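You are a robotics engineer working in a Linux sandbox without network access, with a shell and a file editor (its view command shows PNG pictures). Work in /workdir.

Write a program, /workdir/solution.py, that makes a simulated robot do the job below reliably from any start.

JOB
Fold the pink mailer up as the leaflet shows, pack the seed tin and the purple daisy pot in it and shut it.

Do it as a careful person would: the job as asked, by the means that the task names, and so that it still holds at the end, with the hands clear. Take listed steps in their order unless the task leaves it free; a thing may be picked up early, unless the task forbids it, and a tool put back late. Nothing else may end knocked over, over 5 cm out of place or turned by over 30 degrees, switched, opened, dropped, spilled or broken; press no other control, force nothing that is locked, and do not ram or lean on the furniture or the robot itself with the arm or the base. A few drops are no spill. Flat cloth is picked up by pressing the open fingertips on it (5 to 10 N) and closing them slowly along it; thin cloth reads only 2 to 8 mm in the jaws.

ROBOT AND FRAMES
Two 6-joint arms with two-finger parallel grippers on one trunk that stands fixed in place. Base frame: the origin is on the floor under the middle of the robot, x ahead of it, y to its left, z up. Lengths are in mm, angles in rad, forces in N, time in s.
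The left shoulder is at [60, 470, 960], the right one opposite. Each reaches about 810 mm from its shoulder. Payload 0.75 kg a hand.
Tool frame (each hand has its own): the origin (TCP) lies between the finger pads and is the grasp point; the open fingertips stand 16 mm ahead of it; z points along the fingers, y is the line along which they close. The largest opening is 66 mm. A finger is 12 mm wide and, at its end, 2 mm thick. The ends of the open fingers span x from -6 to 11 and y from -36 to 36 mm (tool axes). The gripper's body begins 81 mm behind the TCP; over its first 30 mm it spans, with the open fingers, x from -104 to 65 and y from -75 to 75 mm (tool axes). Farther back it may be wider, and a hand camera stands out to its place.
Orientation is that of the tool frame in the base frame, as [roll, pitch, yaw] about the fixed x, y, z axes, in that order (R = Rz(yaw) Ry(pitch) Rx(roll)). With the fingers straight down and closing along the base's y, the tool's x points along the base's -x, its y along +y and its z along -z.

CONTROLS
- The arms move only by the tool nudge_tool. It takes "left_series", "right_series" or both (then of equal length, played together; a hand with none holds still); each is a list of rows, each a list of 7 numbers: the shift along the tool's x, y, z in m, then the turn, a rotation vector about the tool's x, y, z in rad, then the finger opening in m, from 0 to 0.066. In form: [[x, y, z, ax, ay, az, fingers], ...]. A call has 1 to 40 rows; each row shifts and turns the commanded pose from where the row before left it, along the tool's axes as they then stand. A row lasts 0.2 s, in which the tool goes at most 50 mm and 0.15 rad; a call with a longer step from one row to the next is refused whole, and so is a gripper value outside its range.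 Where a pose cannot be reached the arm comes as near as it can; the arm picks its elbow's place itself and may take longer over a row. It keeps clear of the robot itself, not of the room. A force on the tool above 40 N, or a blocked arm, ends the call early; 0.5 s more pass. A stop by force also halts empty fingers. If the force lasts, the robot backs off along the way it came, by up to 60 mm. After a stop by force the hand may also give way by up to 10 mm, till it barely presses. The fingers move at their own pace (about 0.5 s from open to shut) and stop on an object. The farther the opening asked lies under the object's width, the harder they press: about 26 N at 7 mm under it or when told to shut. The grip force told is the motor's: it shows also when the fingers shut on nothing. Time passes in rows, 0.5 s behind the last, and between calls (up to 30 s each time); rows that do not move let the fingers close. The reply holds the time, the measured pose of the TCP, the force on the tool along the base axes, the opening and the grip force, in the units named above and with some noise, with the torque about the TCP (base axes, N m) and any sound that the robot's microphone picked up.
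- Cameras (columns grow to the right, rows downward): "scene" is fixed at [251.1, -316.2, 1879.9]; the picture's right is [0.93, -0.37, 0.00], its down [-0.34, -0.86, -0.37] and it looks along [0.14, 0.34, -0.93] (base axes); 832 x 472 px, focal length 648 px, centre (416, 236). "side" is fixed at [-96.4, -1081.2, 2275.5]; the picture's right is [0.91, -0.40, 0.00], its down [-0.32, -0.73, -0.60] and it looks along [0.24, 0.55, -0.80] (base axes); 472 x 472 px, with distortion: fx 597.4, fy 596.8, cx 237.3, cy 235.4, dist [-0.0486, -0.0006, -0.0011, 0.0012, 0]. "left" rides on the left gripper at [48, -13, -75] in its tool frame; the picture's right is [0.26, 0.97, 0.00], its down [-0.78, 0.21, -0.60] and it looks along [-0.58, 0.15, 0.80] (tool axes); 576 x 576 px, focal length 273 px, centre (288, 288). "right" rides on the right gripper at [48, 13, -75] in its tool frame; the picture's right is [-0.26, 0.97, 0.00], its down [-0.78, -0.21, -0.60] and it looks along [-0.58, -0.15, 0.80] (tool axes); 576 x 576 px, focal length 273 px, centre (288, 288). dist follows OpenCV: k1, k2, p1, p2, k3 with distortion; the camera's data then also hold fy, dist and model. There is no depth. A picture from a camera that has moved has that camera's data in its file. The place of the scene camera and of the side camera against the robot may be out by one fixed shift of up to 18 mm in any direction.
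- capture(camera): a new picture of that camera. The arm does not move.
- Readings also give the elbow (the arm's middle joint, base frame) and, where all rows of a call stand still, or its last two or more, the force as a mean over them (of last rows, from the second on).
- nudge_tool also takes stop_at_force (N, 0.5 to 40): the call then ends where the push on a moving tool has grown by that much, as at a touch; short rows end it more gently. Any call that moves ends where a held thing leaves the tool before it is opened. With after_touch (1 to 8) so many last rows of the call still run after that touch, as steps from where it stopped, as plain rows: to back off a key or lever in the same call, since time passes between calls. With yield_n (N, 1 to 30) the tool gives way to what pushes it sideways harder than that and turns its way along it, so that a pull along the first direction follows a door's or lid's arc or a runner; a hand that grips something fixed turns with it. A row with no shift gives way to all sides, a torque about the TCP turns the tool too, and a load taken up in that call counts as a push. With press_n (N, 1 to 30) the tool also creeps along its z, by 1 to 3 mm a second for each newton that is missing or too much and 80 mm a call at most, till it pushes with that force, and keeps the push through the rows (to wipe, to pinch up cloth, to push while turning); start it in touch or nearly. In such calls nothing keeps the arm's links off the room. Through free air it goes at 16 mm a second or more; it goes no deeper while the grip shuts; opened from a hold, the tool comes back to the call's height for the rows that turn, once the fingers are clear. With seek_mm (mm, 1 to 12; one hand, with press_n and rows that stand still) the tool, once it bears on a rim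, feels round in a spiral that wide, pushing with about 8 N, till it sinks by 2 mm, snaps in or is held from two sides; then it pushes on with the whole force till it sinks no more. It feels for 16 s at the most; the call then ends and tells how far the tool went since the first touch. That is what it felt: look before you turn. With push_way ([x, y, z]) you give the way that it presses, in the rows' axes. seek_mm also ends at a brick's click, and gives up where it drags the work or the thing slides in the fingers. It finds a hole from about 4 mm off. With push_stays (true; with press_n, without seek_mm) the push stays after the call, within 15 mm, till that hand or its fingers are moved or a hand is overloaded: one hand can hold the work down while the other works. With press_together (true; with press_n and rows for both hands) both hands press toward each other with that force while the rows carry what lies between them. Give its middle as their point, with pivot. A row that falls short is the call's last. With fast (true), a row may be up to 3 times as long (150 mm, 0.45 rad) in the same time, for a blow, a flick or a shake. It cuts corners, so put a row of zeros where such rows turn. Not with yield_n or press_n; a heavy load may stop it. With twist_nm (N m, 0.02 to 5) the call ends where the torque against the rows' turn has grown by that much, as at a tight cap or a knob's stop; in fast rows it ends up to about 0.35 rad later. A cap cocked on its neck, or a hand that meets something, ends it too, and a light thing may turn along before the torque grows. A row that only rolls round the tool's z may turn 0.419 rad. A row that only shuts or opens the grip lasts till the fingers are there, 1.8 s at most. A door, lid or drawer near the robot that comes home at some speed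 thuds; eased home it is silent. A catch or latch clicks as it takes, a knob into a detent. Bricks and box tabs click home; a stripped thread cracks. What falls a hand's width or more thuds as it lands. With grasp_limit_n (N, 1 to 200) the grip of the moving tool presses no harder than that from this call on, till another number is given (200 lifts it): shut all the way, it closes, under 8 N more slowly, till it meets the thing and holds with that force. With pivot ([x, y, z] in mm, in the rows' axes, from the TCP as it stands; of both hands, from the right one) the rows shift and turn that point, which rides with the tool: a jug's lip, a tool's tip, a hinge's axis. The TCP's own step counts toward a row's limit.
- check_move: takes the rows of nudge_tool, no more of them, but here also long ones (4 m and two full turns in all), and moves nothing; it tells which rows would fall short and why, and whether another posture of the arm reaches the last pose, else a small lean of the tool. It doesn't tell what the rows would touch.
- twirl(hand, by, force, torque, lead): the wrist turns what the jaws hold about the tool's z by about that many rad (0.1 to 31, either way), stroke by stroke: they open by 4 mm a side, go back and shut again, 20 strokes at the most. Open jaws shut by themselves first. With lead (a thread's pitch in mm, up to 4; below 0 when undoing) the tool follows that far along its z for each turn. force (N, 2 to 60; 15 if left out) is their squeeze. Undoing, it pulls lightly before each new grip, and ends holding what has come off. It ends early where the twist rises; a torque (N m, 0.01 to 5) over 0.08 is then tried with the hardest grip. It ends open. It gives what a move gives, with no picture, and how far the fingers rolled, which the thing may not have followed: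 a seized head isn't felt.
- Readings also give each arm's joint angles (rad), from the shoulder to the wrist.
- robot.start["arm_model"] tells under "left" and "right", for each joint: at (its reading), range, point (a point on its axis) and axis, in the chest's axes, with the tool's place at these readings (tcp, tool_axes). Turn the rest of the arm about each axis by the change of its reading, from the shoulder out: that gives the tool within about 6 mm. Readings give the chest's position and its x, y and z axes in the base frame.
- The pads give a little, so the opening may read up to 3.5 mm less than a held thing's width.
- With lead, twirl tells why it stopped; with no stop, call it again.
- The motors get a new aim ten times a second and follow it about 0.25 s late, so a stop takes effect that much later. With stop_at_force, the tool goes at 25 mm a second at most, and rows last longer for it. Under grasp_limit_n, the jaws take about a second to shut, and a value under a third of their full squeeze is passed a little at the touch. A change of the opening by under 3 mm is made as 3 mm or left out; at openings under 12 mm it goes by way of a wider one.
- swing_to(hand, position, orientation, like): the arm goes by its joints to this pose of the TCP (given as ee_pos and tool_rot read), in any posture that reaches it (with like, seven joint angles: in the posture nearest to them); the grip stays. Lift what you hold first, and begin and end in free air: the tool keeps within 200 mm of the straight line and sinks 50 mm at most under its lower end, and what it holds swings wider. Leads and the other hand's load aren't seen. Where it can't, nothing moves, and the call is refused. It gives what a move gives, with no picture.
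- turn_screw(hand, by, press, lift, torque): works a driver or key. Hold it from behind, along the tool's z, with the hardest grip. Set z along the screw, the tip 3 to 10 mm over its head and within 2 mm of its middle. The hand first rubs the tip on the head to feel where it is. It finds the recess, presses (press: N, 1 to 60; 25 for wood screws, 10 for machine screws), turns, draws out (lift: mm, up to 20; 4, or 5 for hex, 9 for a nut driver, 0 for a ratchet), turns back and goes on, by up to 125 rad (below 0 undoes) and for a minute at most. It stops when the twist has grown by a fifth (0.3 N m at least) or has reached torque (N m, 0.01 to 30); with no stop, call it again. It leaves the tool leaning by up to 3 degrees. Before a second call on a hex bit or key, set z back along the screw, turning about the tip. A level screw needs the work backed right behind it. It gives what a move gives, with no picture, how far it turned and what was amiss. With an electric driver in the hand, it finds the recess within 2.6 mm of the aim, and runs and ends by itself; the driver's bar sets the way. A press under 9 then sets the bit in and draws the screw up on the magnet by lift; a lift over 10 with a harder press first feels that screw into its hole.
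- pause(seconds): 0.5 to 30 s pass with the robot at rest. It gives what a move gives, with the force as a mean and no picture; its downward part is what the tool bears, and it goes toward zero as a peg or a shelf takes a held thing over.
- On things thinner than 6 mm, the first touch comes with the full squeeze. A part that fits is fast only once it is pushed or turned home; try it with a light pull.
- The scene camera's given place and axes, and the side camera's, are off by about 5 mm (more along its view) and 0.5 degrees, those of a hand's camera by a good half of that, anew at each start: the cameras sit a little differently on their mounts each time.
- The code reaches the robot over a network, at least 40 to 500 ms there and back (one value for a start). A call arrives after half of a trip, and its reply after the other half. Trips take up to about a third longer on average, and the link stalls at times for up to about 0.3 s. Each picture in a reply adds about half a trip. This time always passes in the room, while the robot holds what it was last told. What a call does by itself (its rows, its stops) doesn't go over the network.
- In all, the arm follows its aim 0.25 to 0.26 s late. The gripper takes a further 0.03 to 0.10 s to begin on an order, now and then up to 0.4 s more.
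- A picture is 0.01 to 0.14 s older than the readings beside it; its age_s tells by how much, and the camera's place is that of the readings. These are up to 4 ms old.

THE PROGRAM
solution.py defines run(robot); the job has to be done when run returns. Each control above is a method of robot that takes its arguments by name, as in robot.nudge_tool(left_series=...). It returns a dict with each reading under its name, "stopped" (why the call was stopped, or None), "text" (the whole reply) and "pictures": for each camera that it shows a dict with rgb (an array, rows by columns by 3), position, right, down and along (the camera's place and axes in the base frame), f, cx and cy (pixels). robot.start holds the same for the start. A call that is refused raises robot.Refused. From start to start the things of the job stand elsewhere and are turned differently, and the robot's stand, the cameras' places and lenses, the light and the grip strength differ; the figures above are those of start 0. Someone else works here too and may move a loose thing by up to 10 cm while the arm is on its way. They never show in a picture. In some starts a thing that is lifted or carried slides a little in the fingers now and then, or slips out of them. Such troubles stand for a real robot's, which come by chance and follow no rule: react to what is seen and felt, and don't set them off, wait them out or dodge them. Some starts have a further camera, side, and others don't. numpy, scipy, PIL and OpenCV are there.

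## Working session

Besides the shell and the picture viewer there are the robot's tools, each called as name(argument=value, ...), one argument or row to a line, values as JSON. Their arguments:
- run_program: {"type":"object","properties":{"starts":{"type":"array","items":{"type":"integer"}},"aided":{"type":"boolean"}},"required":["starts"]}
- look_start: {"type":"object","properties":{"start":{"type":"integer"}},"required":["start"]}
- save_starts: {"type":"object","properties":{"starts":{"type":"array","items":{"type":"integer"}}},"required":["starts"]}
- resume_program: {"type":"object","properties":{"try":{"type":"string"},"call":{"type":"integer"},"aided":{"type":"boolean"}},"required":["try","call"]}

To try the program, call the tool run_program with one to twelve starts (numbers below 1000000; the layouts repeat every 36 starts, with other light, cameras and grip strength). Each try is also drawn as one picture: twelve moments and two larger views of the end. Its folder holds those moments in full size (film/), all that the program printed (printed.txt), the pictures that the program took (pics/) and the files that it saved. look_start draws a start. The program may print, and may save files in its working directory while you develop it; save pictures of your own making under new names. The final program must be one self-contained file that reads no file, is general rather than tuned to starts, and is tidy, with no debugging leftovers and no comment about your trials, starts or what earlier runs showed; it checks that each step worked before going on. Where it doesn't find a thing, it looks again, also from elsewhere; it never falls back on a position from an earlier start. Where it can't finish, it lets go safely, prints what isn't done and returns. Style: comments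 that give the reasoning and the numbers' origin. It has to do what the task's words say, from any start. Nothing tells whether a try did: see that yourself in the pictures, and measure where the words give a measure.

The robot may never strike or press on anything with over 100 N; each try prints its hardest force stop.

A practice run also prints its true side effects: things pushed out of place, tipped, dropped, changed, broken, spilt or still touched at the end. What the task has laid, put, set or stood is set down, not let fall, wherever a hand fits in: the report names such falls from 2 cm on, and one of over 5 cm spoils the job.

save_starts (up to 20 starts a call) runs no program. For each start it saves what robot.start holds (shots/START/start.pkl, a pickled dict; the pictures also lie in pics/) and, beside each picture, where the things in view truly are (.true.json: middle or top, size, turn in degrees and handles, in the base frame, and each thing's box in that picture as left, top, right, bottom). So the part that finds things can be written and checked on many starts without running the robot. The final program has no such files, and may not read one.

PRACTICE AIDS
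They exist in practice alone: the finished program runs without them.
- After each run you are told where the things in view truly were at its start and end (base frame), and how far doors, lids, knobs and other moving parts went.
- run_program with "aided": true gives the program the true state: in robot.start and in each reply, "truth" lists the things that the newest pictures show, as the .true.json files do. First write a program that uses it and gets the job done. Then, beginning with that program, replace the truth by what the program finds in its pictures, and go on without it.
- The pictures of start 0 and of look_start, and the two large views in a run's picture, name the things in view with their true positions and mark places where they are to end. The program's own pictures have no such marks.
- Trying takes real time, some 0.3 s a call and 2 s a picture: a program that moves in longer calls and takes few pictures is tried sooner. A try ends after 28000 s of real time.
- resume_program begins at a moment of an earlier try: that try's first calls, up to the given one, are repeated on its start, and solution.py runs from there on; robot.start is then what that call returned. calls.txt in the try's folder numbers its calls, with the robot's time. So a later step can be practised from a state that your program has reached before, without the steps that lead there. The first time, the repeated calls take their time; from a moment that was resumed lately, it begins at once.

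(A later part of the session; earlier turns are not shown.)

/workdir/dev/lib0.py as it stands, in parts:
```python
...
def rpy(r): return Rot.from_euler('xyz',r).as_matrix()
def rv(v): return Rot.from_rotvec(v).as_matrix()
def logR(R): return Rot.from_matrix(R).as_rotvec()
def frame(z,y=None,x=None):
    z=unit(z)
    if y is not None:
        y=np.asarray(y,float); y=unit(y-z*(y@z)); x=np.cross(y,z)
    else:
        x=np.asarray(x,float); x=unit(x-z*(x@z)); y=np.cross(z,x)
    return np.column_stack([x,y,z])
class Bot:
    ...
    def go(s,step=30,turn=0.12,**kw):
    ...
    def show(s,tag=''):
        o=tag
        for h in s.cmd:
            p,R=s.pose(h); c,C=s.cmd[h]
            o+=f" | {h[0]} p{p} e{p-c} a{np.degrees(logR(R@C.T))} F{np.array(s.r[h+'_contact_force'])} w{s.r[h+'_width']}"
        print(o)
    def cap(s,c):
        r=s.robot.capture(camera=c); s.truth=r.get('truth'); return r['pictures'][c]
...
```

View /workdir/tmp/a.png

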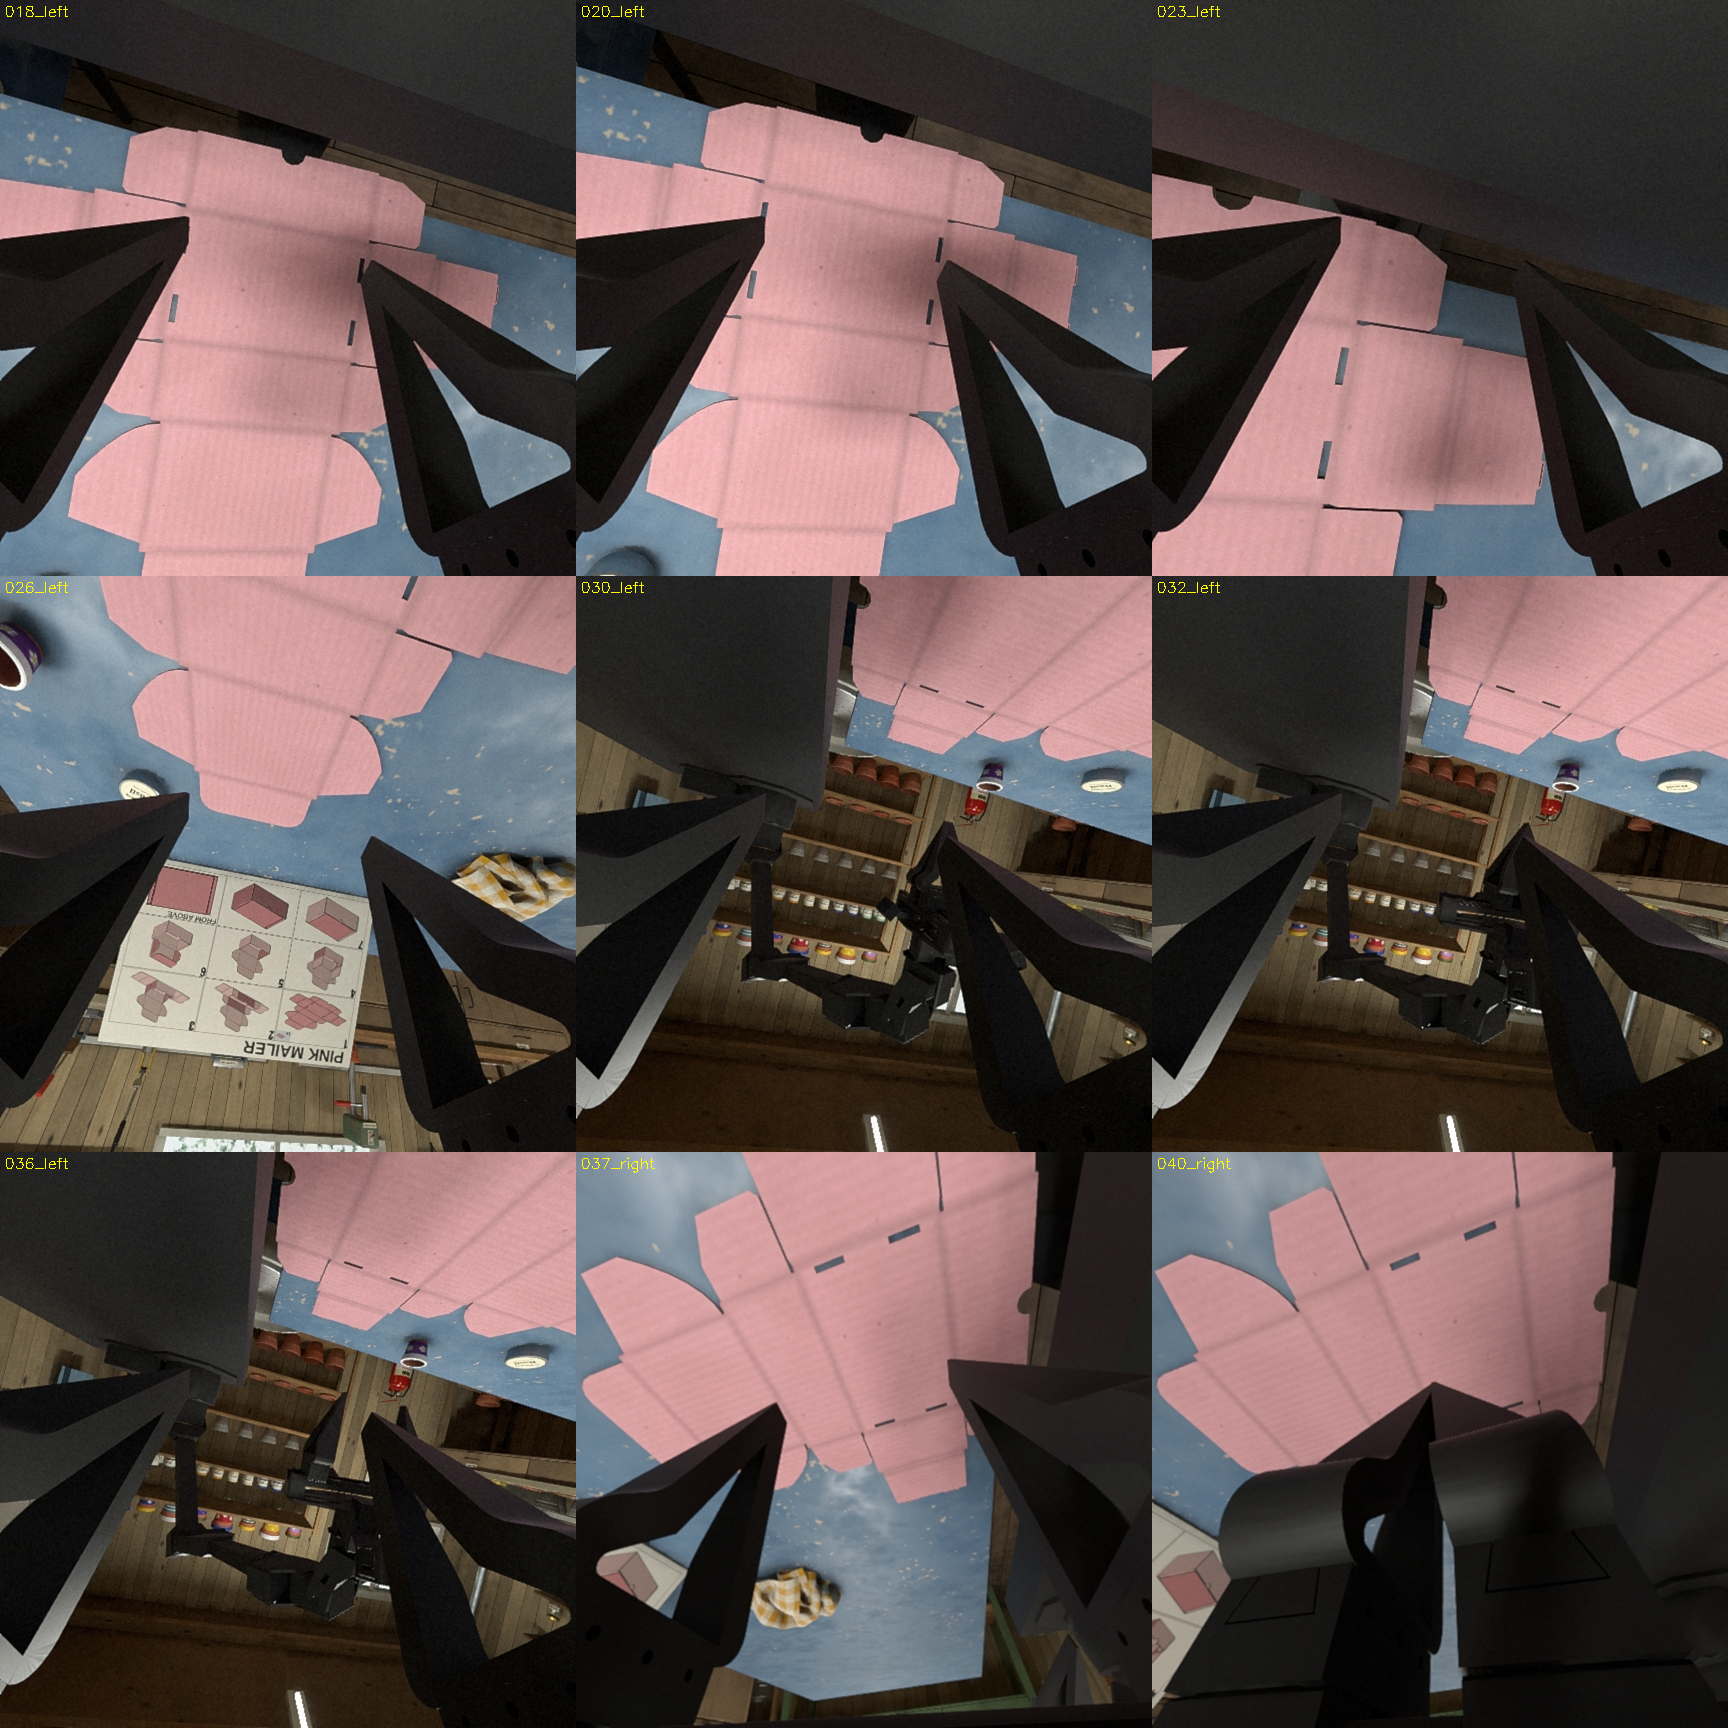

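```bash
cd /workdir; cat > tmp/g.py <<'E'
import json,numpy as np,collections
np.set_printoptions(precision=2,suppress=True)
S=[]
for s in range(36):
    T={}
    for c in ['scene','side','left','right']:
        for t in json.load(open(f'shots/{s}/pics/000_{c}.true.json'))['things']: T.setdefault(t['name'],t)
    P={}
    for n,t in T.items():
        if 'mailer' in n:
            for k in('centre','pivot','top'):
                if k in t: P[n[12:]+':'+k]=np.array(t[k][:2])
            if 'handles' in t: P[n[12:]+':h']=np.array(t['handles'][0][:2])
    a=np.radians(T['pink mailer']['yaw']+90); S.append([P,P[':centre'],a])
def R(a): return np.array([[np.cos(a),-np.sin(a)],[np.sin(a),np.cos(a)]])
for it in range(5):
    M=collections.defaultdict(list)
    for P,c,a in S:
        for k,p in P.items(): M[k].append(R(a).T@(p-c))
    m={k:np.mean(v,0) for k,v in M.items()}
    for e in S:
        P=e[0]; A=np.array([m[k] for k in P]); Bm=np.array([P[k] for k in P]); A0=A-A.mean(0); B0=Bm-Bm.mean(0)
        a=np.arctan2((A0[:,0]*B0[:,1]-A0[:,1]*B0[:,0]).sum(),(A0*B0).sum()); e[2]=a; e[1]=Bm.mean(0)-R(a)@A.mean(0)
for k in sorted(m): print(k,m[k],np.std(M[k],0),len(M[k]))
import pickle; pickle.dump([(e[1],e[2]) for e in S],open('tmp/poses.pkl','wb'))
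E
python3 tmp/g.py
```

```text
:centre [-0.02  0.02] [0.26 0.27] 36
back wall:centre [86.62  0.03] [0.27 0.32] 36
back wall:pivot [53.98  0.08] [0.27 0.27] 36
front wall:centre [-86.09   0.02] [0.3  0.28] 30
front wall:pivot [-54.    -0.04] [0.26 0.28] 30
inside:top [ 3.94 -0.02] [0.25 0.3 ] 36
left back ear:centre [ 84.96 103.88] [0.28 0.31] 36
left back ear:h [ 81.2  121.97] [0.33 0.28] 36
left back ear:pivot [87.18 79.94] [0.27 0.28] 36
left front ear:centre [-85.14 103.81] [0.25 0.29] 29
left front ear:h [-81.21 121.83] [0.27 0.23] 29
left front ear:pivot [-87.33  79.84] [0.24 0.3 ] 29
left inner wall:centre [ -0.03 187.07] [0.32 0.25] 30
left inner wall:h [ -0.02 211.45] [0.26 0.32] 30
left inner wall:pivot [ -0.05 155.14] [0.27 0.25] 30
left lid wing:centre [171.45  95.93] [0.25 0.28] 20
left lid wing:h [181.81 120.05] [0.27 0.27] 20
left lid wing:pivot [169.67  72.09] [0.27 0.27] 20
left outer wall:centre [ -0.04 116.01] [0.28 0.23] 36
left outer wall:pivot [-0.03 83.4 ] [0.27 0.32] 36
left wall top:centre [ -0.08 151.94] [0.31 0.28] 35
left wall top:pivot [ -0.1  148.27] [0.27 0.29] 35
lid:centre [171.41   0.14] [0.27 0.27] 23
lid:pivot [118.99  -0.02] [0.23 0.27] 23
right back ear:centre [  85.08 -103.76] [0.26 0.28] 33
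right back ear:h [  81.35 -121.87] [0.27 0.25] 33
right back ear:pivot [ 87.18 -79.88] [0.3  0.27] 33
right front ear:centre [ -85.19 -103.73] [0.22 0.3 ] 19
right front ear:h [ -81.33 -121.95] [0.28 0.22] 19
right front ear:pivot [-87.31 -79.84] [0.25 0.29] 19
right inner wall:centre [   0.08 -187.12] [0.2  0.24] 23
right inner wall:h [   0.03 -211.39] [0.3  0.22] 23
right inner wall:pivot [   0.08 -155.03] [0.28 0.23] 23
right lid wing:centre [171.51 -96.04] [0.3  0.22] 17
right lid wing:h [ 181.64 -119.94] [0.26 0.32] 17
right lid wing:pivot [169.79 -71.95] [0.31 0.29] 17
right outer wall:centre [  -0.02 -115.95] [0.27 0.25] 32
right outer wall:pivot [ -0.09 -83.36] [0.25 0.27] 32
right wall top:centre [  -0.1  -151.87] [0.28 0.28] 22
right wall top:pivot [   0.01 -148.17] [0.27 0.28] 22
tuck flap:centre [252.31   0.11] [0.15 0.31] 10
tuck flap:h [273.64   0.13] [0.25 0.28] 10
tuck flap:pivot [223.68   0.13] [0.25 0.31] 10
```

View /workdir/runs/004_start12/film.png

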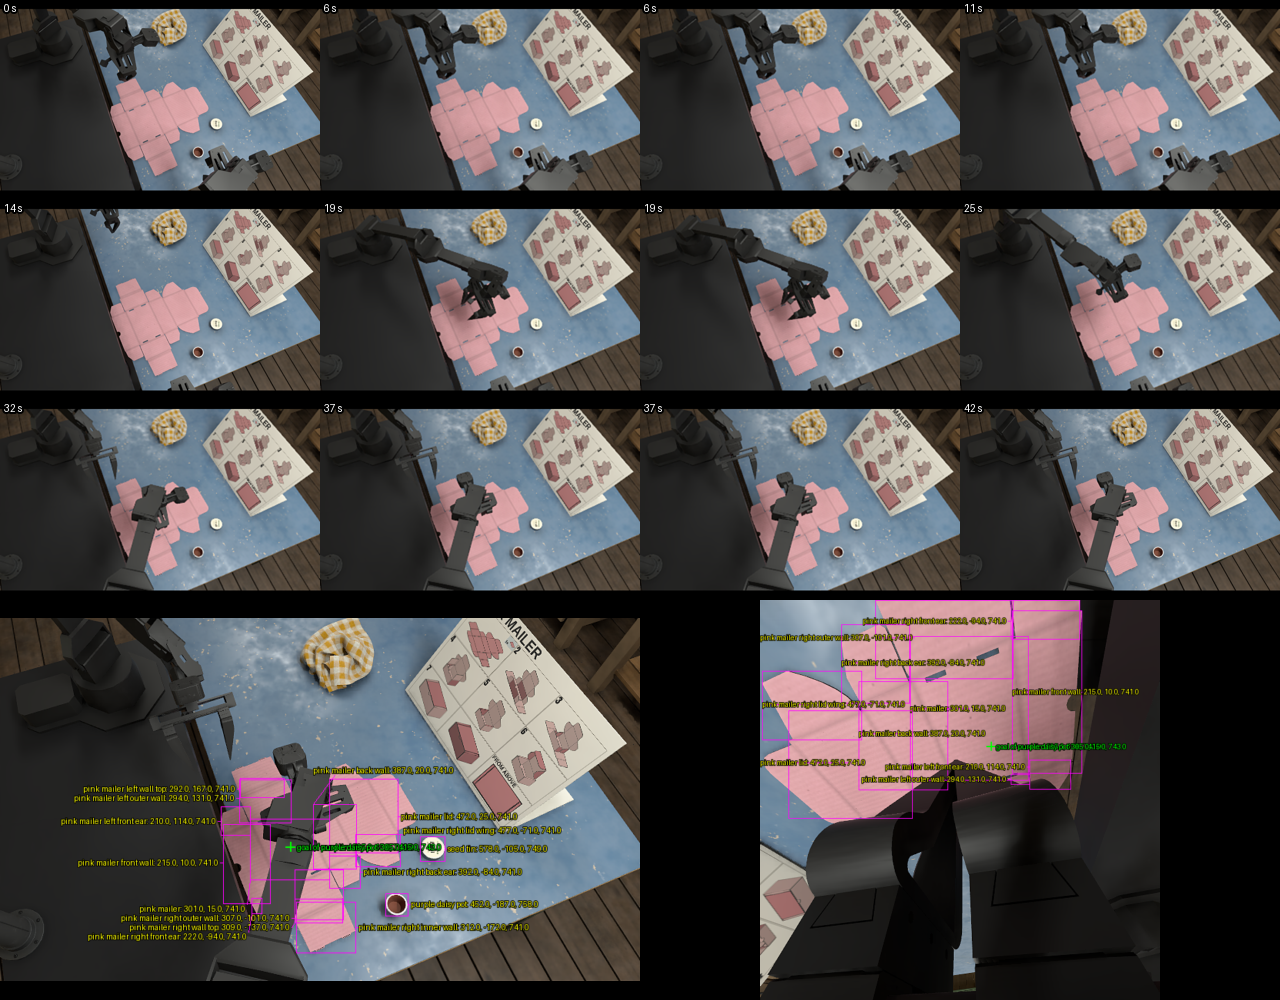

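```bash
cd /workdir; cat > tmp/rect.py <<'E'
import json,numpy as np,cv2,pickle
poses=pickle.load(open('tmp/poses.pkl','rb')); c,a=poses[12]
def rect(f,sc=2.5,z=742.8):
    im=cv2.imread(f+'.png'); k=json.load(open(f+'.json'))
    U,V=np.meshgrid(np.arange(-135,295,1/sc),np.arange(230,-230,-1/sc))
    X=np.stack([c[0]+np.cos(a)*U-np.sin(a)*V,c[1]+np.sin(a)*U+np.cos(a)*V,0*U+z],-1)-k['position']
    d=X@k['along']; mx=k['cx']+k['f']*(X@k['right'])/d-0.5; my=k['cy']+k['f']*(X@k['down'])/d-0.5
    o=cv2.remap(im,mx.astype('f4'),my.astype('f4'),cv2.INTER_CUBIC)
    px=lambda u,v:(int((u+135)*sc),int((230-v)*sc))
    for u in(-118.2,-54,54,119,223.7,281): cv2.line(o,px(u,-230),px(u,230),(0,255,0),1)
    for v in(83.4,148.2,155.1,219):
        for s in(1,-1): cv2.line(o,px(-60,s*v),px(60,s*v),(0,255,0),1)
    return o
cv2.imwrite('tmp/a.png',np.hstack([rect('runs/004_start12/pics/020_left',2),rect('runs/004_start12/pics/037_right',2)]))
E
python3 tmp/rect.py
```

```text
(no output)
```

View /workdir/tmp/a.png

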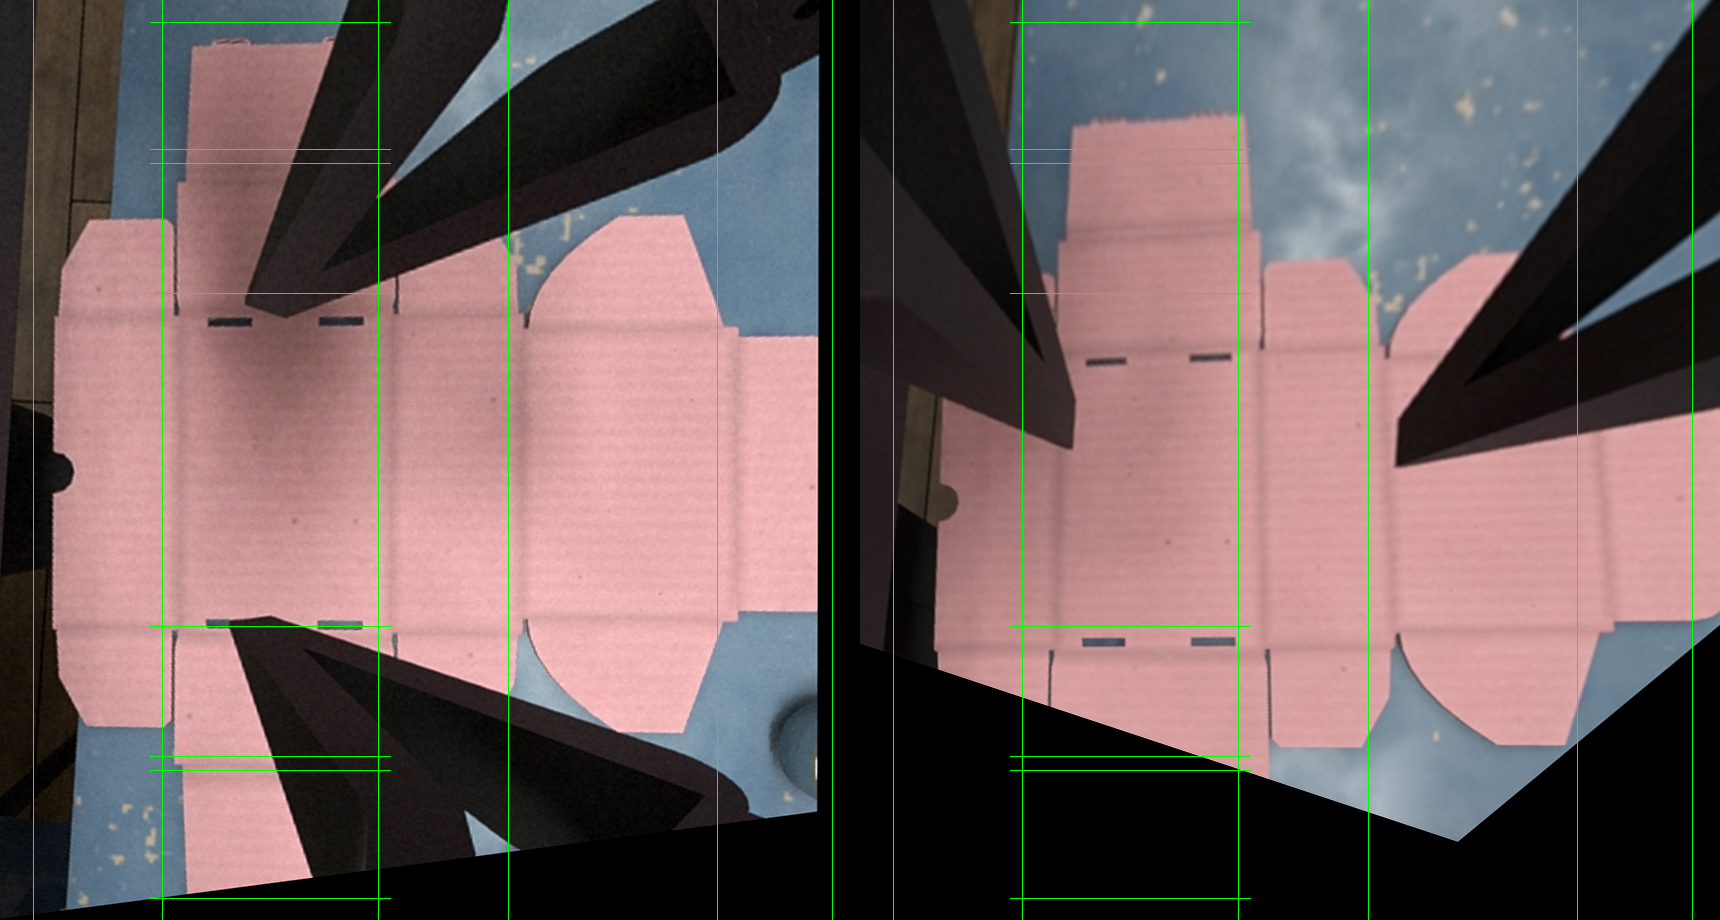

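```bash
cd /workdir; cat > tmp/col.py <<'E'
import pickle,numpy as np,cv2
for s in range(0,36,2):
    d=pickle.load(open(f'shots/{s}/start.pkl','rb')); o=f'{s:2d}'
    for c in['scene','left','right']:
        im=d['pictures'][c]['rgb'].astype(float); R,G,B=im.transpose(2,0,1)
        pink=(R-G>25)&(B-G>-12)&(R>110); blue=(B-R>25)&(B>80)
        o+=f" |{c[0]} pink {np.median(im[pink],0).astype(int) if pink.sum()>500 else None} blue {np.median(im[blue],0).astype(int) if blue.sum()>500 else None}"
    print(o, d['pictures']['left']['f'], d['pictures']['scene']['rgb'].shape, 'dist' in d['pictures']['scene'],'dist' in d['pictures']['left'])
im=cv2.imread('runs/004_start12/pics/023_left.png')
im2=cv2.imread('runs/004_start12/pics/040_right.png')
cv2.imwrite('tmp/a.png',np.hstack([cv2.resize(im[190:520,150:420],None,fx=3,fy=3,interpolation=cv2.INTER_CUBIC),cv2.resize((255*(im2[190:520,150:420]/255.)**0.5).astype('u1'),None,fx=3,fy=3,interpolation=cv2.INTER_CUBIC)]))
E
python3 tmp/col.py
```

```text
 0 |s pink [207 155 165] blue [116 140 164] |l pink [231 178 188] blue [112 142 167] |r pink None blue None 272.7 (472, 832, 3) False False
 2 |s pink [238 178 184] blue [144 166 190] |l pink [206 149 152] blue [103 123 141] |r pink [215 164 180] blue [115 143 176] 272.7 (472, 832, 3) False False
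 4 |s pink [242 191 202] blue [145 170 201] |l pink [219 174 187] blue [118 147 177] |r pink None blue None 272.7 (472, 832, 3) False False
 6 |s pink [188 141 149] blue [117 141 164] |l pink [199 158 173] blue [111 142 173] |r pink None blue [ 72 103 133] 272.7 (472, 832, 3) False False
 8 |s pink [239 183 192] blue [128 152 179] |l pink [228 176 184] blue [115 142 166] |r pink [233 180 187] blue [136 163 190] 272.7 (472, 832, 3) False False
10 |s pink [240 190 207] blue [151 186 220] |l pink [185 141 152] blue [ 99 123 148] |r pink [211 163 176] blue [108 137 167] 272.7 (472, 832, 3) False False
12 |s pink [203 149 150] blue [113 135 152] |l pink [193 143 144] blue [ 99 120 137] |r pink [223 165 166] blue [111 134 152] 272.7 (472, 832, 3) False False
14 |s pink [211 152 157] blue [106 123 143] |l pink [224 162 168] blue [111 130 151] |r pink [219 157 163] blue [120 140 163] 272.7 (472, 832, 3) False False
16 |s pink [213 167 183] blue [129 162 195] |l pink [203 152 163] blue [117 139 164] |r pink [220 163 174] blue [118 144 172] 272.7 (472, 832, 3) False False
18 |s pink [186 137 139] blue [ 89 111 130] |l pink [208 147 146] blue [113 129 145] |r pink [209 140 138] blue [106 119 135] 272.7 (472, 832, 3) False False
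20 |s pink [234 166 166] blue [117 137 155] |l pink [204 154 162] blue [111 136 161] |r pink [207 152 154] blue [119 136 155] 272.7 (472, 832, 3) False False
22 |s pink [214 155 160] blue [125 144 167] |l pink [198 147 154] blue [106 125 147] |r pink [219 162 181] blue [119 141 176] 272.7 (472, 832, 3) False False
24 |s pink [208 156 166] blue [105 126 148] |l pink [208 161 175] blue [102 128 157] |r pink [249 184 196] blue [132 157 186] 272.7 (472, 832, 3) False False
26 |s pink [211 157 164] blue [115 137 161] |l pink [205 155 165] blue [104 128 153] |r pink [191 147 162] blue [110 138 170] 272.7 (472, 832, 3) False False
28 |s pink [196 153 159] blue [118 145 165] |l pink [216 160 162] blue [116 140 158] |r pink [232 179 184] blue [127 156 179] 272.7 (472, 832, 3) False False
30 |s pink [253 199 210] blue [137 165 196] |l pink [222 175 187] blue [103 130 157] |r pink [236 177 183] blue [134 157 182] 272.7 (472, 832, 3) False False
32 |s pink [223 162 169] blue [124 145 170] |l pink [219 159 164] blue [123 144 165] |r pink [211 166 179] blue [110 141 172] 272.7 (472, 832, 3) False False
34 |s pink [217 162 165] blue [134 157 178] |l pink [234 162 156] blue [121 139 153] |r pink [242 175 175] blue [127 150 168] 272.7 (472, 832, 3) False False
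```

View /workdir/tmp/a.png

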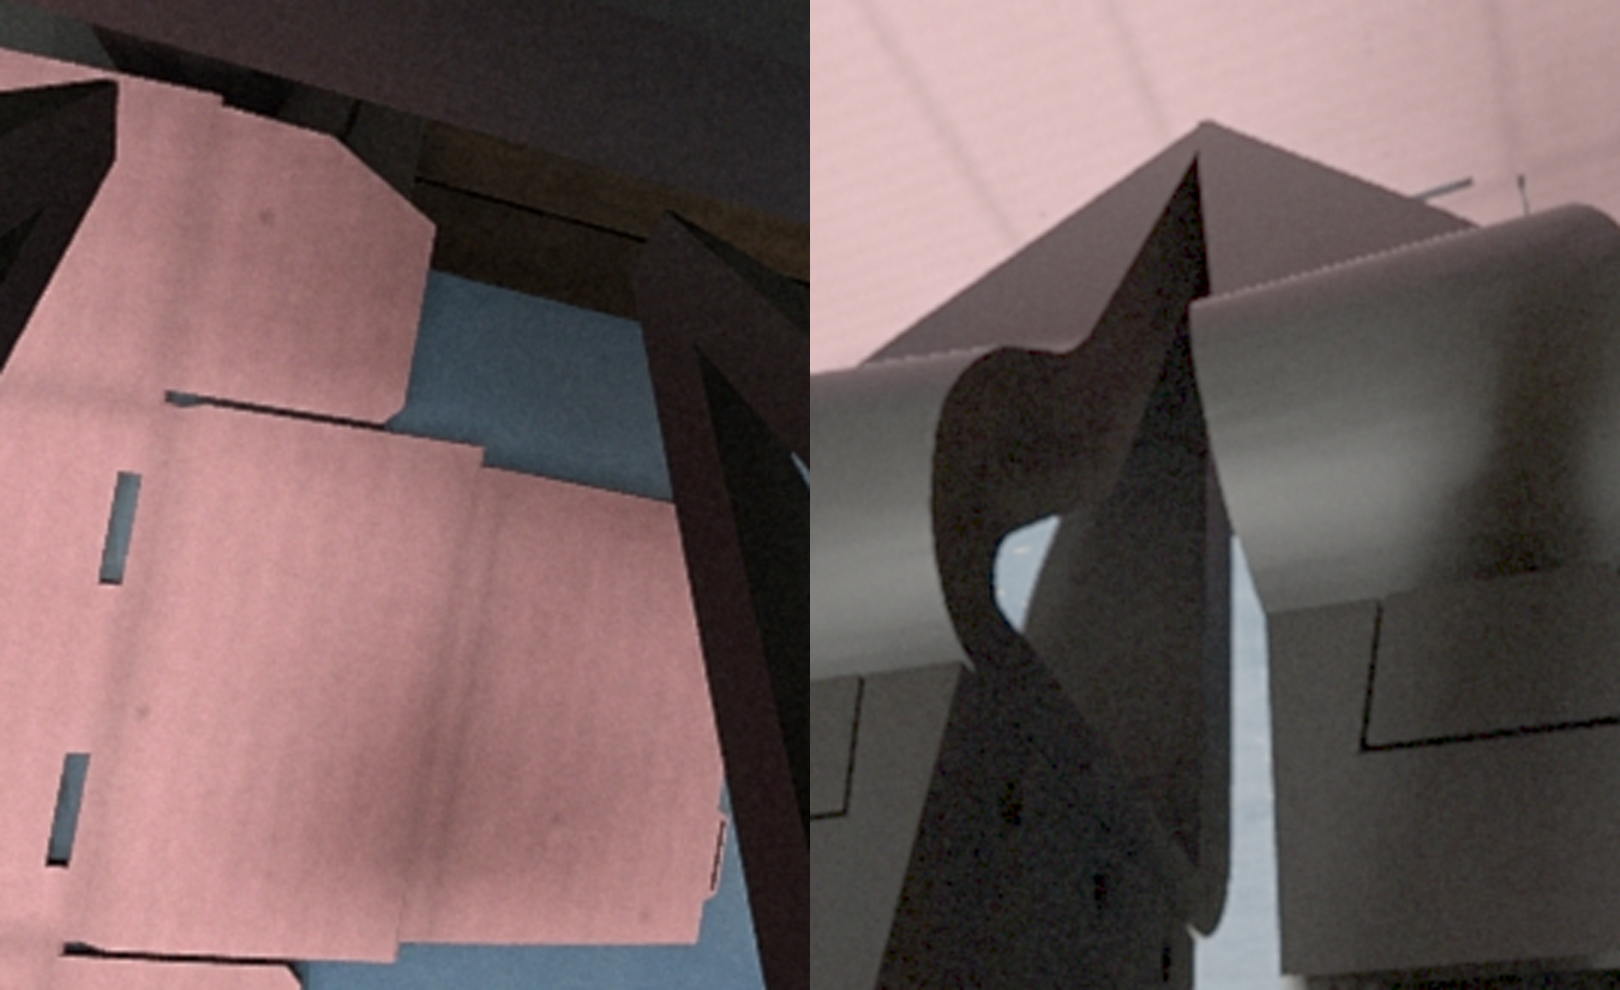

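```bash
cd /workdir; cat > dev/card0.py <<'E'
import cv2
T_CARD=2.8
def _mirror(half): return half+[(u,-v) for u,v in half[::-1]]
def make_panels():
    P={}
    P['floor']=(None,None,None,[(-54,83.4),(54,83.4),(54,-83.4),(-54,-83.4)])
    P['front']=('floor',(-54,0),(0,1),[(-54,79.85),(-54,-79.85),(-118.2,-79.85),(-118.2,-10),(-111,-7),(-108.2,0),(-111,7),(-118.2,10),(-118.2,79.85)])
    P['back']=('floor',(54,0),(0,-1),[(54,79.85),(119,79.85),(119,-79.85),(54,-79.85)])
    P['lid']=('back',(119,0),(0,-1),[(119,72),(223.7,72),(223.7,-72),(119,-72)])
    P['tuck']=('lid',(223.7,0),(0,-1),_mirror([(223.7,68),(263,67),(272,64.5),(278.5,58),(281,49)]))
    for s,n in((1,'L'),(-1,'R')):
        m=lambda pts:[(u,s*v) for u,v in pts]
        P['outer'+n]=('floor',(0,s*83.4),(s,0),m([(-54,83.4),(-54,148.2),(54,148.2),(54,83.4)]))
        P['top'+n]=('outer'+n,(0,s*148.2),(s,0),m([(-50.5,148.2),(-50.5,155.1),(50.5,155.1),(50.5,148.2)]))
        P['inner'+n]=('top'+n,(0,s*155.1),(s,0),m([(-50.5,155.1),(-49.5,217),(49.5,217),(50.5,155.1)]))
        ear=[(56,79.85),(56,124),(60,127.8),(102,127.8),(115,104),(116.5,79.85)]
        P['earF'+n]=('front',(0,s*79.85),(s,0),m([(-u,v) for u,v in ear]))
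        P['earB'+n]=('back',(0,s*79.85),(s,0),m(ear))
        P['wing'+n]=('lid',(0,s*72),(s,0),m([(121,72),(125,85),(134,97),(149,110),(167,120),(198,120),(217,72)]))
    return P
PANELS=make_panels()
def panel_poses(ang):
    out={}
    for n,(par,pt,ax,_) in PANELS.items():
        if par is None: out[n]=(np.eye(3),np.zeros(3)); continue
        R0,t0=out[par]; c=np.array([*pt,0.]); Q=rv(np.radians(ang.get(n,0))*np.array([*ax,0.]))
        out[n]=(R0@Q,R0@(c-Q@c)+t0)
    return out
def edge_samples(step=4):
    S={}
    for n,(_,_,_,poly) in PANELS.items():
        a=np.array(poly,float); b=np.roll(a,-1,0); sg=np.sign((a[:,0]*b[:,1]-a[:,1]*b[:,0]).sum()); pts=[];nr=[]
        for p,q in zip(a,b):
            L=np.linalg.norm(q-p); k=max(1,int(L/step)); d=(q-p)/L
            for i in range(k): pts.append([*(p+(q-p)*(i+.5)/k),0]); nr.append([sg*d[1],-sg*d[0],0])
        S[n]=(np.array(pts),np.array(nr))
    return S
SAMPLES=edge_samples()
def project(pic,R,c,X):
    """R: columns right, down, along; c: camera place; both in the frame of X"""
    Y=(X-c)@R; z=np.maximum(Y[...,2],1.0)
    return np.stack([pic['cx']-.5+pic['f']*Y[...,0]/z,pic['cy']-.5+pic['f']*Y[...,1]/z],-1),Y[...,2]
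def cam_of(pic):
    R=np.column_stack([pic['right'],pic['down'],pic['along']]); u,_,vt=np.linalg.svd(R)
    return u@vt,np.array(pic['position'],float)
def features(pic):
    im=cv2.GaussianBlur(pic['rgb'].astype('f4'),(0,0),0.7); r,g,b=im[...,0],im[...,1],im[...,2]
    pink=((r-g)/(r+10)>0.13)&(r>85)&(b>0.88*g)
    blue=(b-r>4)&(g>45)
    return dict(d=r-b,pink=pink.astype('f4'),blue=blue.astype('f4'))
def look_up(a,xy): return cv2.remap(a,xy[...,0].astype('f4'),xy[...,1].astype('f4'),cv2.INTER_LINEAR,borderValue=0)
def model_mask(pic,R,c,poses):
    m=np.zeros(pic['rgb'].shape[:2],np.uint8)
    for n,(Q,t) in poses.items():
        X=np.array([[*p,0] for p in PANELS[n][3]],float)@Q.T+t; xy,z=project(pic,R,c,X)
        if z.min()>15: cv2.fillPoly(m,[np.round(xy*8).astype('i4')],1,shift=3)
    return m
def fit_flat(pic,R,c,ang={},ranges=(40,25,15,8,5,3,3),dbg=None):
    F=features(pic); poses=panel_poses(ang)
    X0=np.vstack([SAMPLES[n][0]@Q.T+t for n,(Q,t) in poses.items()]); N=np.vstack([SAMPLES[n][1]@Q.T for n,(Q,t) in poses.items()])
    M=np.vstack([np.tile(Q[:,2],(len(SAMPLES[n][0]),1)) for n,(Q,t) in poses.items()]); E=np.cross(M,N)
    for rg in ranges:
        mask=model_mask(pic,R,c,poses).astype('f4')
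        xy,z=project(pic,R,c,X0); tg=project(pic,R,c,X0+E)[0]-xy; nn=np.stack([tg[:,1],-tg[:,0]],1); nn/=np.linalg.norm(nn,axis=1)[:,None]+1e-9
        nn*=np.sign(((project(pic,R,c,X0+N)[0]-xy)*nn).sum(1))[:,None]
        X=X0+M*(T_CARD/2*np.sign(((project(pic,R,c,X0+M)[0]-xy)*nn).sum(1)))[:,None]
        xy,z=project(pic,R,c,X); h,w=mask.shape
        ok=(z>30)&(xy[:,0]>2)&(xy[:,0]<w-3)&(xy[:,1]>2)&(xy[:,1]<h-3)&(look_up(mask,xy[:,None]+nn[:,None]*np.array([2.5,4,6])[:,None]).max(1)<.1)
        s=np.arange(-rg-3,rg+3.1,.5); L=xy[:,None]+nn[:,None]*s[:,None]
        d=look_up(F['d'],L); pk=look_up(F['pink'],L); bl=look_up(F['blue'],L)
        g=(d[:,5:-7]-d[:,7:-5])*(pk[:,:-12]>.5)*(bl[:,12:]>.5); ss=s[6:-6]
        k=np.argmax(g/(1+(ss/rg)**2),1); i=np.arange(len(k)); ok&=g[i,k]>8
        kk=np.clip(k[:,None]+np.arange(-3,4),0,len(ss)-1); gw=np.maximum(g[i[:,None],kk],0)**2+1e-6; off=(gw*ss[kk]).sum(1)/gw.sum(1)
        tgt=(xy+nn*off[:,None])[ok]; Xo=X[ok]; no=nn[ok]
        if ok.sum()<20: return R,c,0,99
        for it in range(4):
            r=((project(pic,R,c,Xo)[0]-tgt)*no).sum(1); J=[]
            for j in range(6):
                e=np.zeros(6); e[j]=1e-3 if j<3 else .1
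                J.append((((project(pic,rv(e[:3])@R,c+e[3:],Xo)[0]-tgt)*no).sum(1)-r)/e[j])
            J=np.array(J).T; wt=1/(1+(r/max(.6,rg/4))**2)
            dx=-np.linalg.solve(J.T@(J*wt[:,None])+np.diag([300]*3+[.01]*3)*rg,J.T@(wt*r)); R=rv(dx[:3])@R; c=c+dx[3:]
    if dbg is not None: dbg.update(X=Xo,N=N[ok],r=r,xy=tgt,z=z[ok],all=xy)
    return R,c,int((abs(r)<1).sum()),float(np.median(abs(r)))
E
cat > dev/kin0.py <<'E'
SIDE={'left':1,'right':-1}
def fk(h,q,full=False):
    s=SIDE[h]; Rz=lambda a:rv([0,0,a]); Ry=lambda a:rv([0,a,0]); Rx=lambda a:rv([a,0,0])
    sh=np.array([60,470*s,960.]); R1=Rz(-s*q[0]); R2=R1@Ry(q[1]); el=sh+R2@[60,0,300.]
    R4=R2@Ry(q[3]-np.pi/2); wr=el+R4@[300,0,0.]; R5=R4@Rx(-s*q[4]); R6=R5@Ry(q[5]); R7=R6@Rx(-s*q[6])
    R=R7@np.array([[0,0,1],[0,1,0],[-1,0,0.]]); p=wr+200*R[:,2]
    if full: return p,R,[(sh,-s*R1[:,2]),(sh,R2[:,1]),None,(el,R4[:,1]),(wr,-s*R5[:,0]),(wr,R6[:,1]),(wr,-s*R7[:,0])]
    return p,R
LIM=np.array([[-3.054,3.054],[-1.815,1.2217],[0,0],[0.035,3.1067],[-3.054,3.054],[-1.8326,2.199],[-3.054,3.054]])
def ik(h,p,R,flip=False):
    s=SIDE[h]; d=np.asarray(p)-200*R[:,2]-[60,470*s,960]; r=np.hypot(d[0],d[1]); D=np.linalg.norm(d); a=np.hypot(60,300)
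    if D>a+300-.01: return None
    q0=-s*np.arctan2(d[1],d[0]); b=np.arctan2(60,300)
    q1=np.pi/2-np.arctan2(d[2],r)-np.arccos((a*a+D*D-300**2)/(2*a*D))-b
    q3=np.pi-np.arccos((a*a+300**2-D*D)/(2*a*300))+b
    M=(rv([0,0,-s*q0])@rv([0,q1+q3-np.pi/2,0])).T@R@np.array([[0,0,-1],[0,1,0],[1,0,0.]])
    x,y,z=Rot.from_matrix(M).as_euler('XYX')
    if flip: x,y,z=x-np.sign(x)*np.pi,-y,z-np.sign(z)*np.pi
    return np.array([q0,q1,0,q3,-s*x,y,-s*z])
E
cat > tmp/t.py <<'E'
exec(open('dev/lib0.py').read()); exec(open('dev/card0.py').read()); exec(open('dev/kin0.py').read())
import json
np.set_printoptions(precision=3)
for s in(0,5,7):
    d=pickle.load(open(f'shots/{s}/start.pkl','rb'))
    for h in SIDE:
        q=d[h+'_joint angles']; p,R=fk(h,q); print(p-d[h+'_ee_pos'],logR(R.T@rpy(d[h+'_tool_rot'])),ik(h,p,R)-q)
poses=pickle.load(open('tmp/poses.pkl','rb')); c0,a=poses[12]; Rb=rv([0,0,a]); tb=np.array([*c0,741.4]); out=[]
for f in['018_left','020_left','023_left','026_left','037_right','016_scene']:
    f='runs/004_start12/pics/'+f; pic=json.load(open(f+'.json')); pic['rgb']=cv2.imread(f+'.png')[:,:,::-1]
    R,c=cam_of(pic); R=Rb.T@R; c=Rb.T@(c-tb); dbg={}; t=time.time()
    R2,c2,n,e=fit_flat(pic,R,c,dbg=dbg); print(f,n,e,c2-c,np.degrees(logR(R2@R.T)),time.time()-t)
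    im=np.ascontiguousarray(pic['rgb'][:,:,::-1])
    for p in dbg['all']: cv2.circle(im,tuple(np.round(p).astype(int)),0,(0,255,0),-1)
    for p,r in zip(dbg['xy'],dbg['r']): cv2.circle(im,tuple(np.round(p).astype(int)),1,(0,0,255) if abs(r)>1 else (0,255,255),-1)
    out.append(im)
cv2.imwrite('tmp/a.png',np.hstack([out[0],out[3],out[4]]))
E
python3 tmp/t.py
```

```text
[ 0.296 -0.145 -0.024] [ 0.    -0.001  0.   ] [0. 0. 0. 0. 0. 0. 0.]
[ 0.203 -0.068 -0.565] [-0.    -0.003  0.001] [ 0.  0.  0. -0.  0. -0.  0.]
[-0.002 -0.185 -0.787] [ 0.    -0.     0.001] [-0.  0.  0. -0.  0.  0. -0.]
[-0.014  0.746 -0.184] [ 0.001 -0.001  0.002] [ 0. -0.  0. -0. -0.  0.  0.]
[ 0.084 -0.615 -0.109] [-0.001 -0.002 -0.002] [-0. -0.  0. -0. -0.  0.  0.]
[ 0.085  0.441 -0.035] [ 0.    -0.001  0.001] [ 0. -0.  0.  0.  0. -0.  0.]
runs/004_start12/pics/018_left 112 0.6516223891385364 [-1.007  4.823  0.289] [0.212 1.405 0.477] 0.05892348289489746
runs/004_start12/pics/020_left 113 0.6026837132210234 [-1.411  5.304  0.244] [0.27  1.33  0.203] 0.04039430618286133
runs/004_start12/pics/023_left 49 0.16867343770801063 [ 2.831 -7.659 -0.04 ] [2.413 2.455 1.562] 0.03930974006652832
runs/004_start12/pics/026_left 136 0.3250349077630116 [ 0.594  1.321 -7.47 ] [-0.012  1.374  1.882] 0.040015220642089844
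runs/004_start12/pics/037_right 141 0.5484825805304764 [-0.254 -0.611  5.1  ] [ 3.872  3.236 -0.221] 0.042343854904174805
runs/004_start12/pics/016_scene 265 0.40948024336010824 [-7.763  7.582 -2.79 ] [-1.052  0.032 -0.113] 0.05028724670410156
```

View /workdir/tmp/a.png

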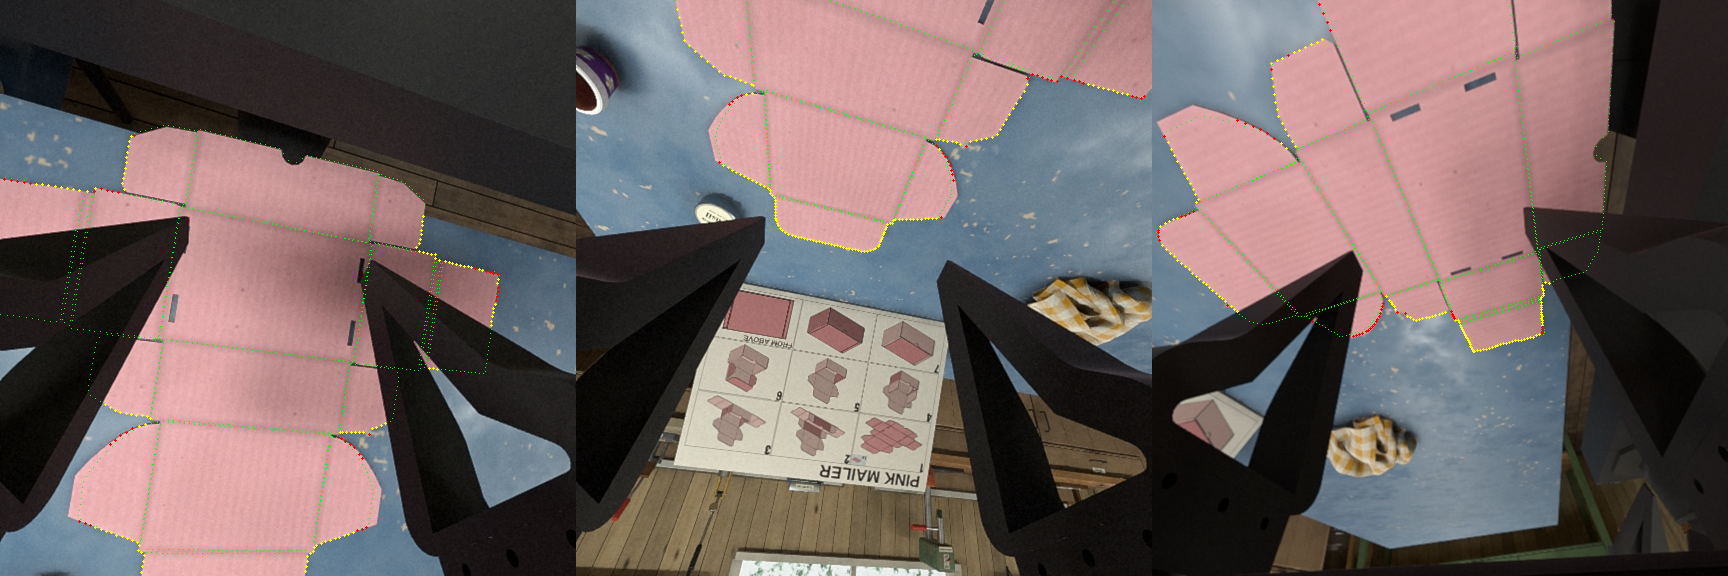

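```bash
cd /workdir; cat > dev/e2.py <<'E'
def tool(az,el,roll=0):
    """fingers point toward azimuth az, el degrees below level; roll 0: camera on top"""
    az,el=np.radians([az,el]); z=np.array([np.cos(az)*np.cos(el),np.sin(az)*np.cos(el),-np.sin(el)])
    x=np.array([np.cos(az)*np.sin(el),np.sin(az)*np.sin(el),np.cos(el)])
    return frame(z,x=x)@rv([0,0,np.radians(roll)])
def run(robot):
    B=Bot(robot); D=frame([0,0,-1],y=[0,1,0]); data=[]
    B.go(left=([300,350,1000],D),right=([300,-350,1000],D))
    B.cap('scene'); m=B.T()['pink mailer']; c=np.array(m['centre'])
    for h in SIDE:
        s=SIDE[h]
        for (du,dv,dz,az,el,roll) in [(0,60,170,-60,70,180),(20,40,150,-60,50,180),(20,40,150,-60,50,140),(40,80,130,-90,50,100),(40,80,130,-90,40,90),(60,120,100,-90,45,180),(0,80,150,-30,65,200),(80,60,150,-30,60,150),(0,80,150,-60,85,150),(0,80,150,-60,85,90),(0,100,150,-60,85,30),(0,80,150,-80,60,0),(30,80,150,-90,45,0),(30,80,150,-90,45,-50),(30,80,150,-90,45,0),(0,80,150,-60,85,90),(0,80,150,-60,85,180)]:
            p=c+[du,s*dv,dz]; R=tool(s*az,el,s*roll); q=ik(h,p,R)
            if q is None or (q<LIM[:,0]).any() or (q>LIM[:,1]).any(): print('skip',h,du,dv,dz,az,el,roll,q); continue
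            B.go(**{h:(p,R)}); B.show(h); pic=B.cap(h); data.append((h,{k:v for k,v in B.r.items() if k!='pictures'},pic))
        B.go(**{h:([300,s*350,1000],D)})
    pickle.dump(data,open('cal.pkl','wb'))
E
cat dev/lib0.py dev/kin0.py dev/e2.py > solution.py
```

```text
(no output)
```

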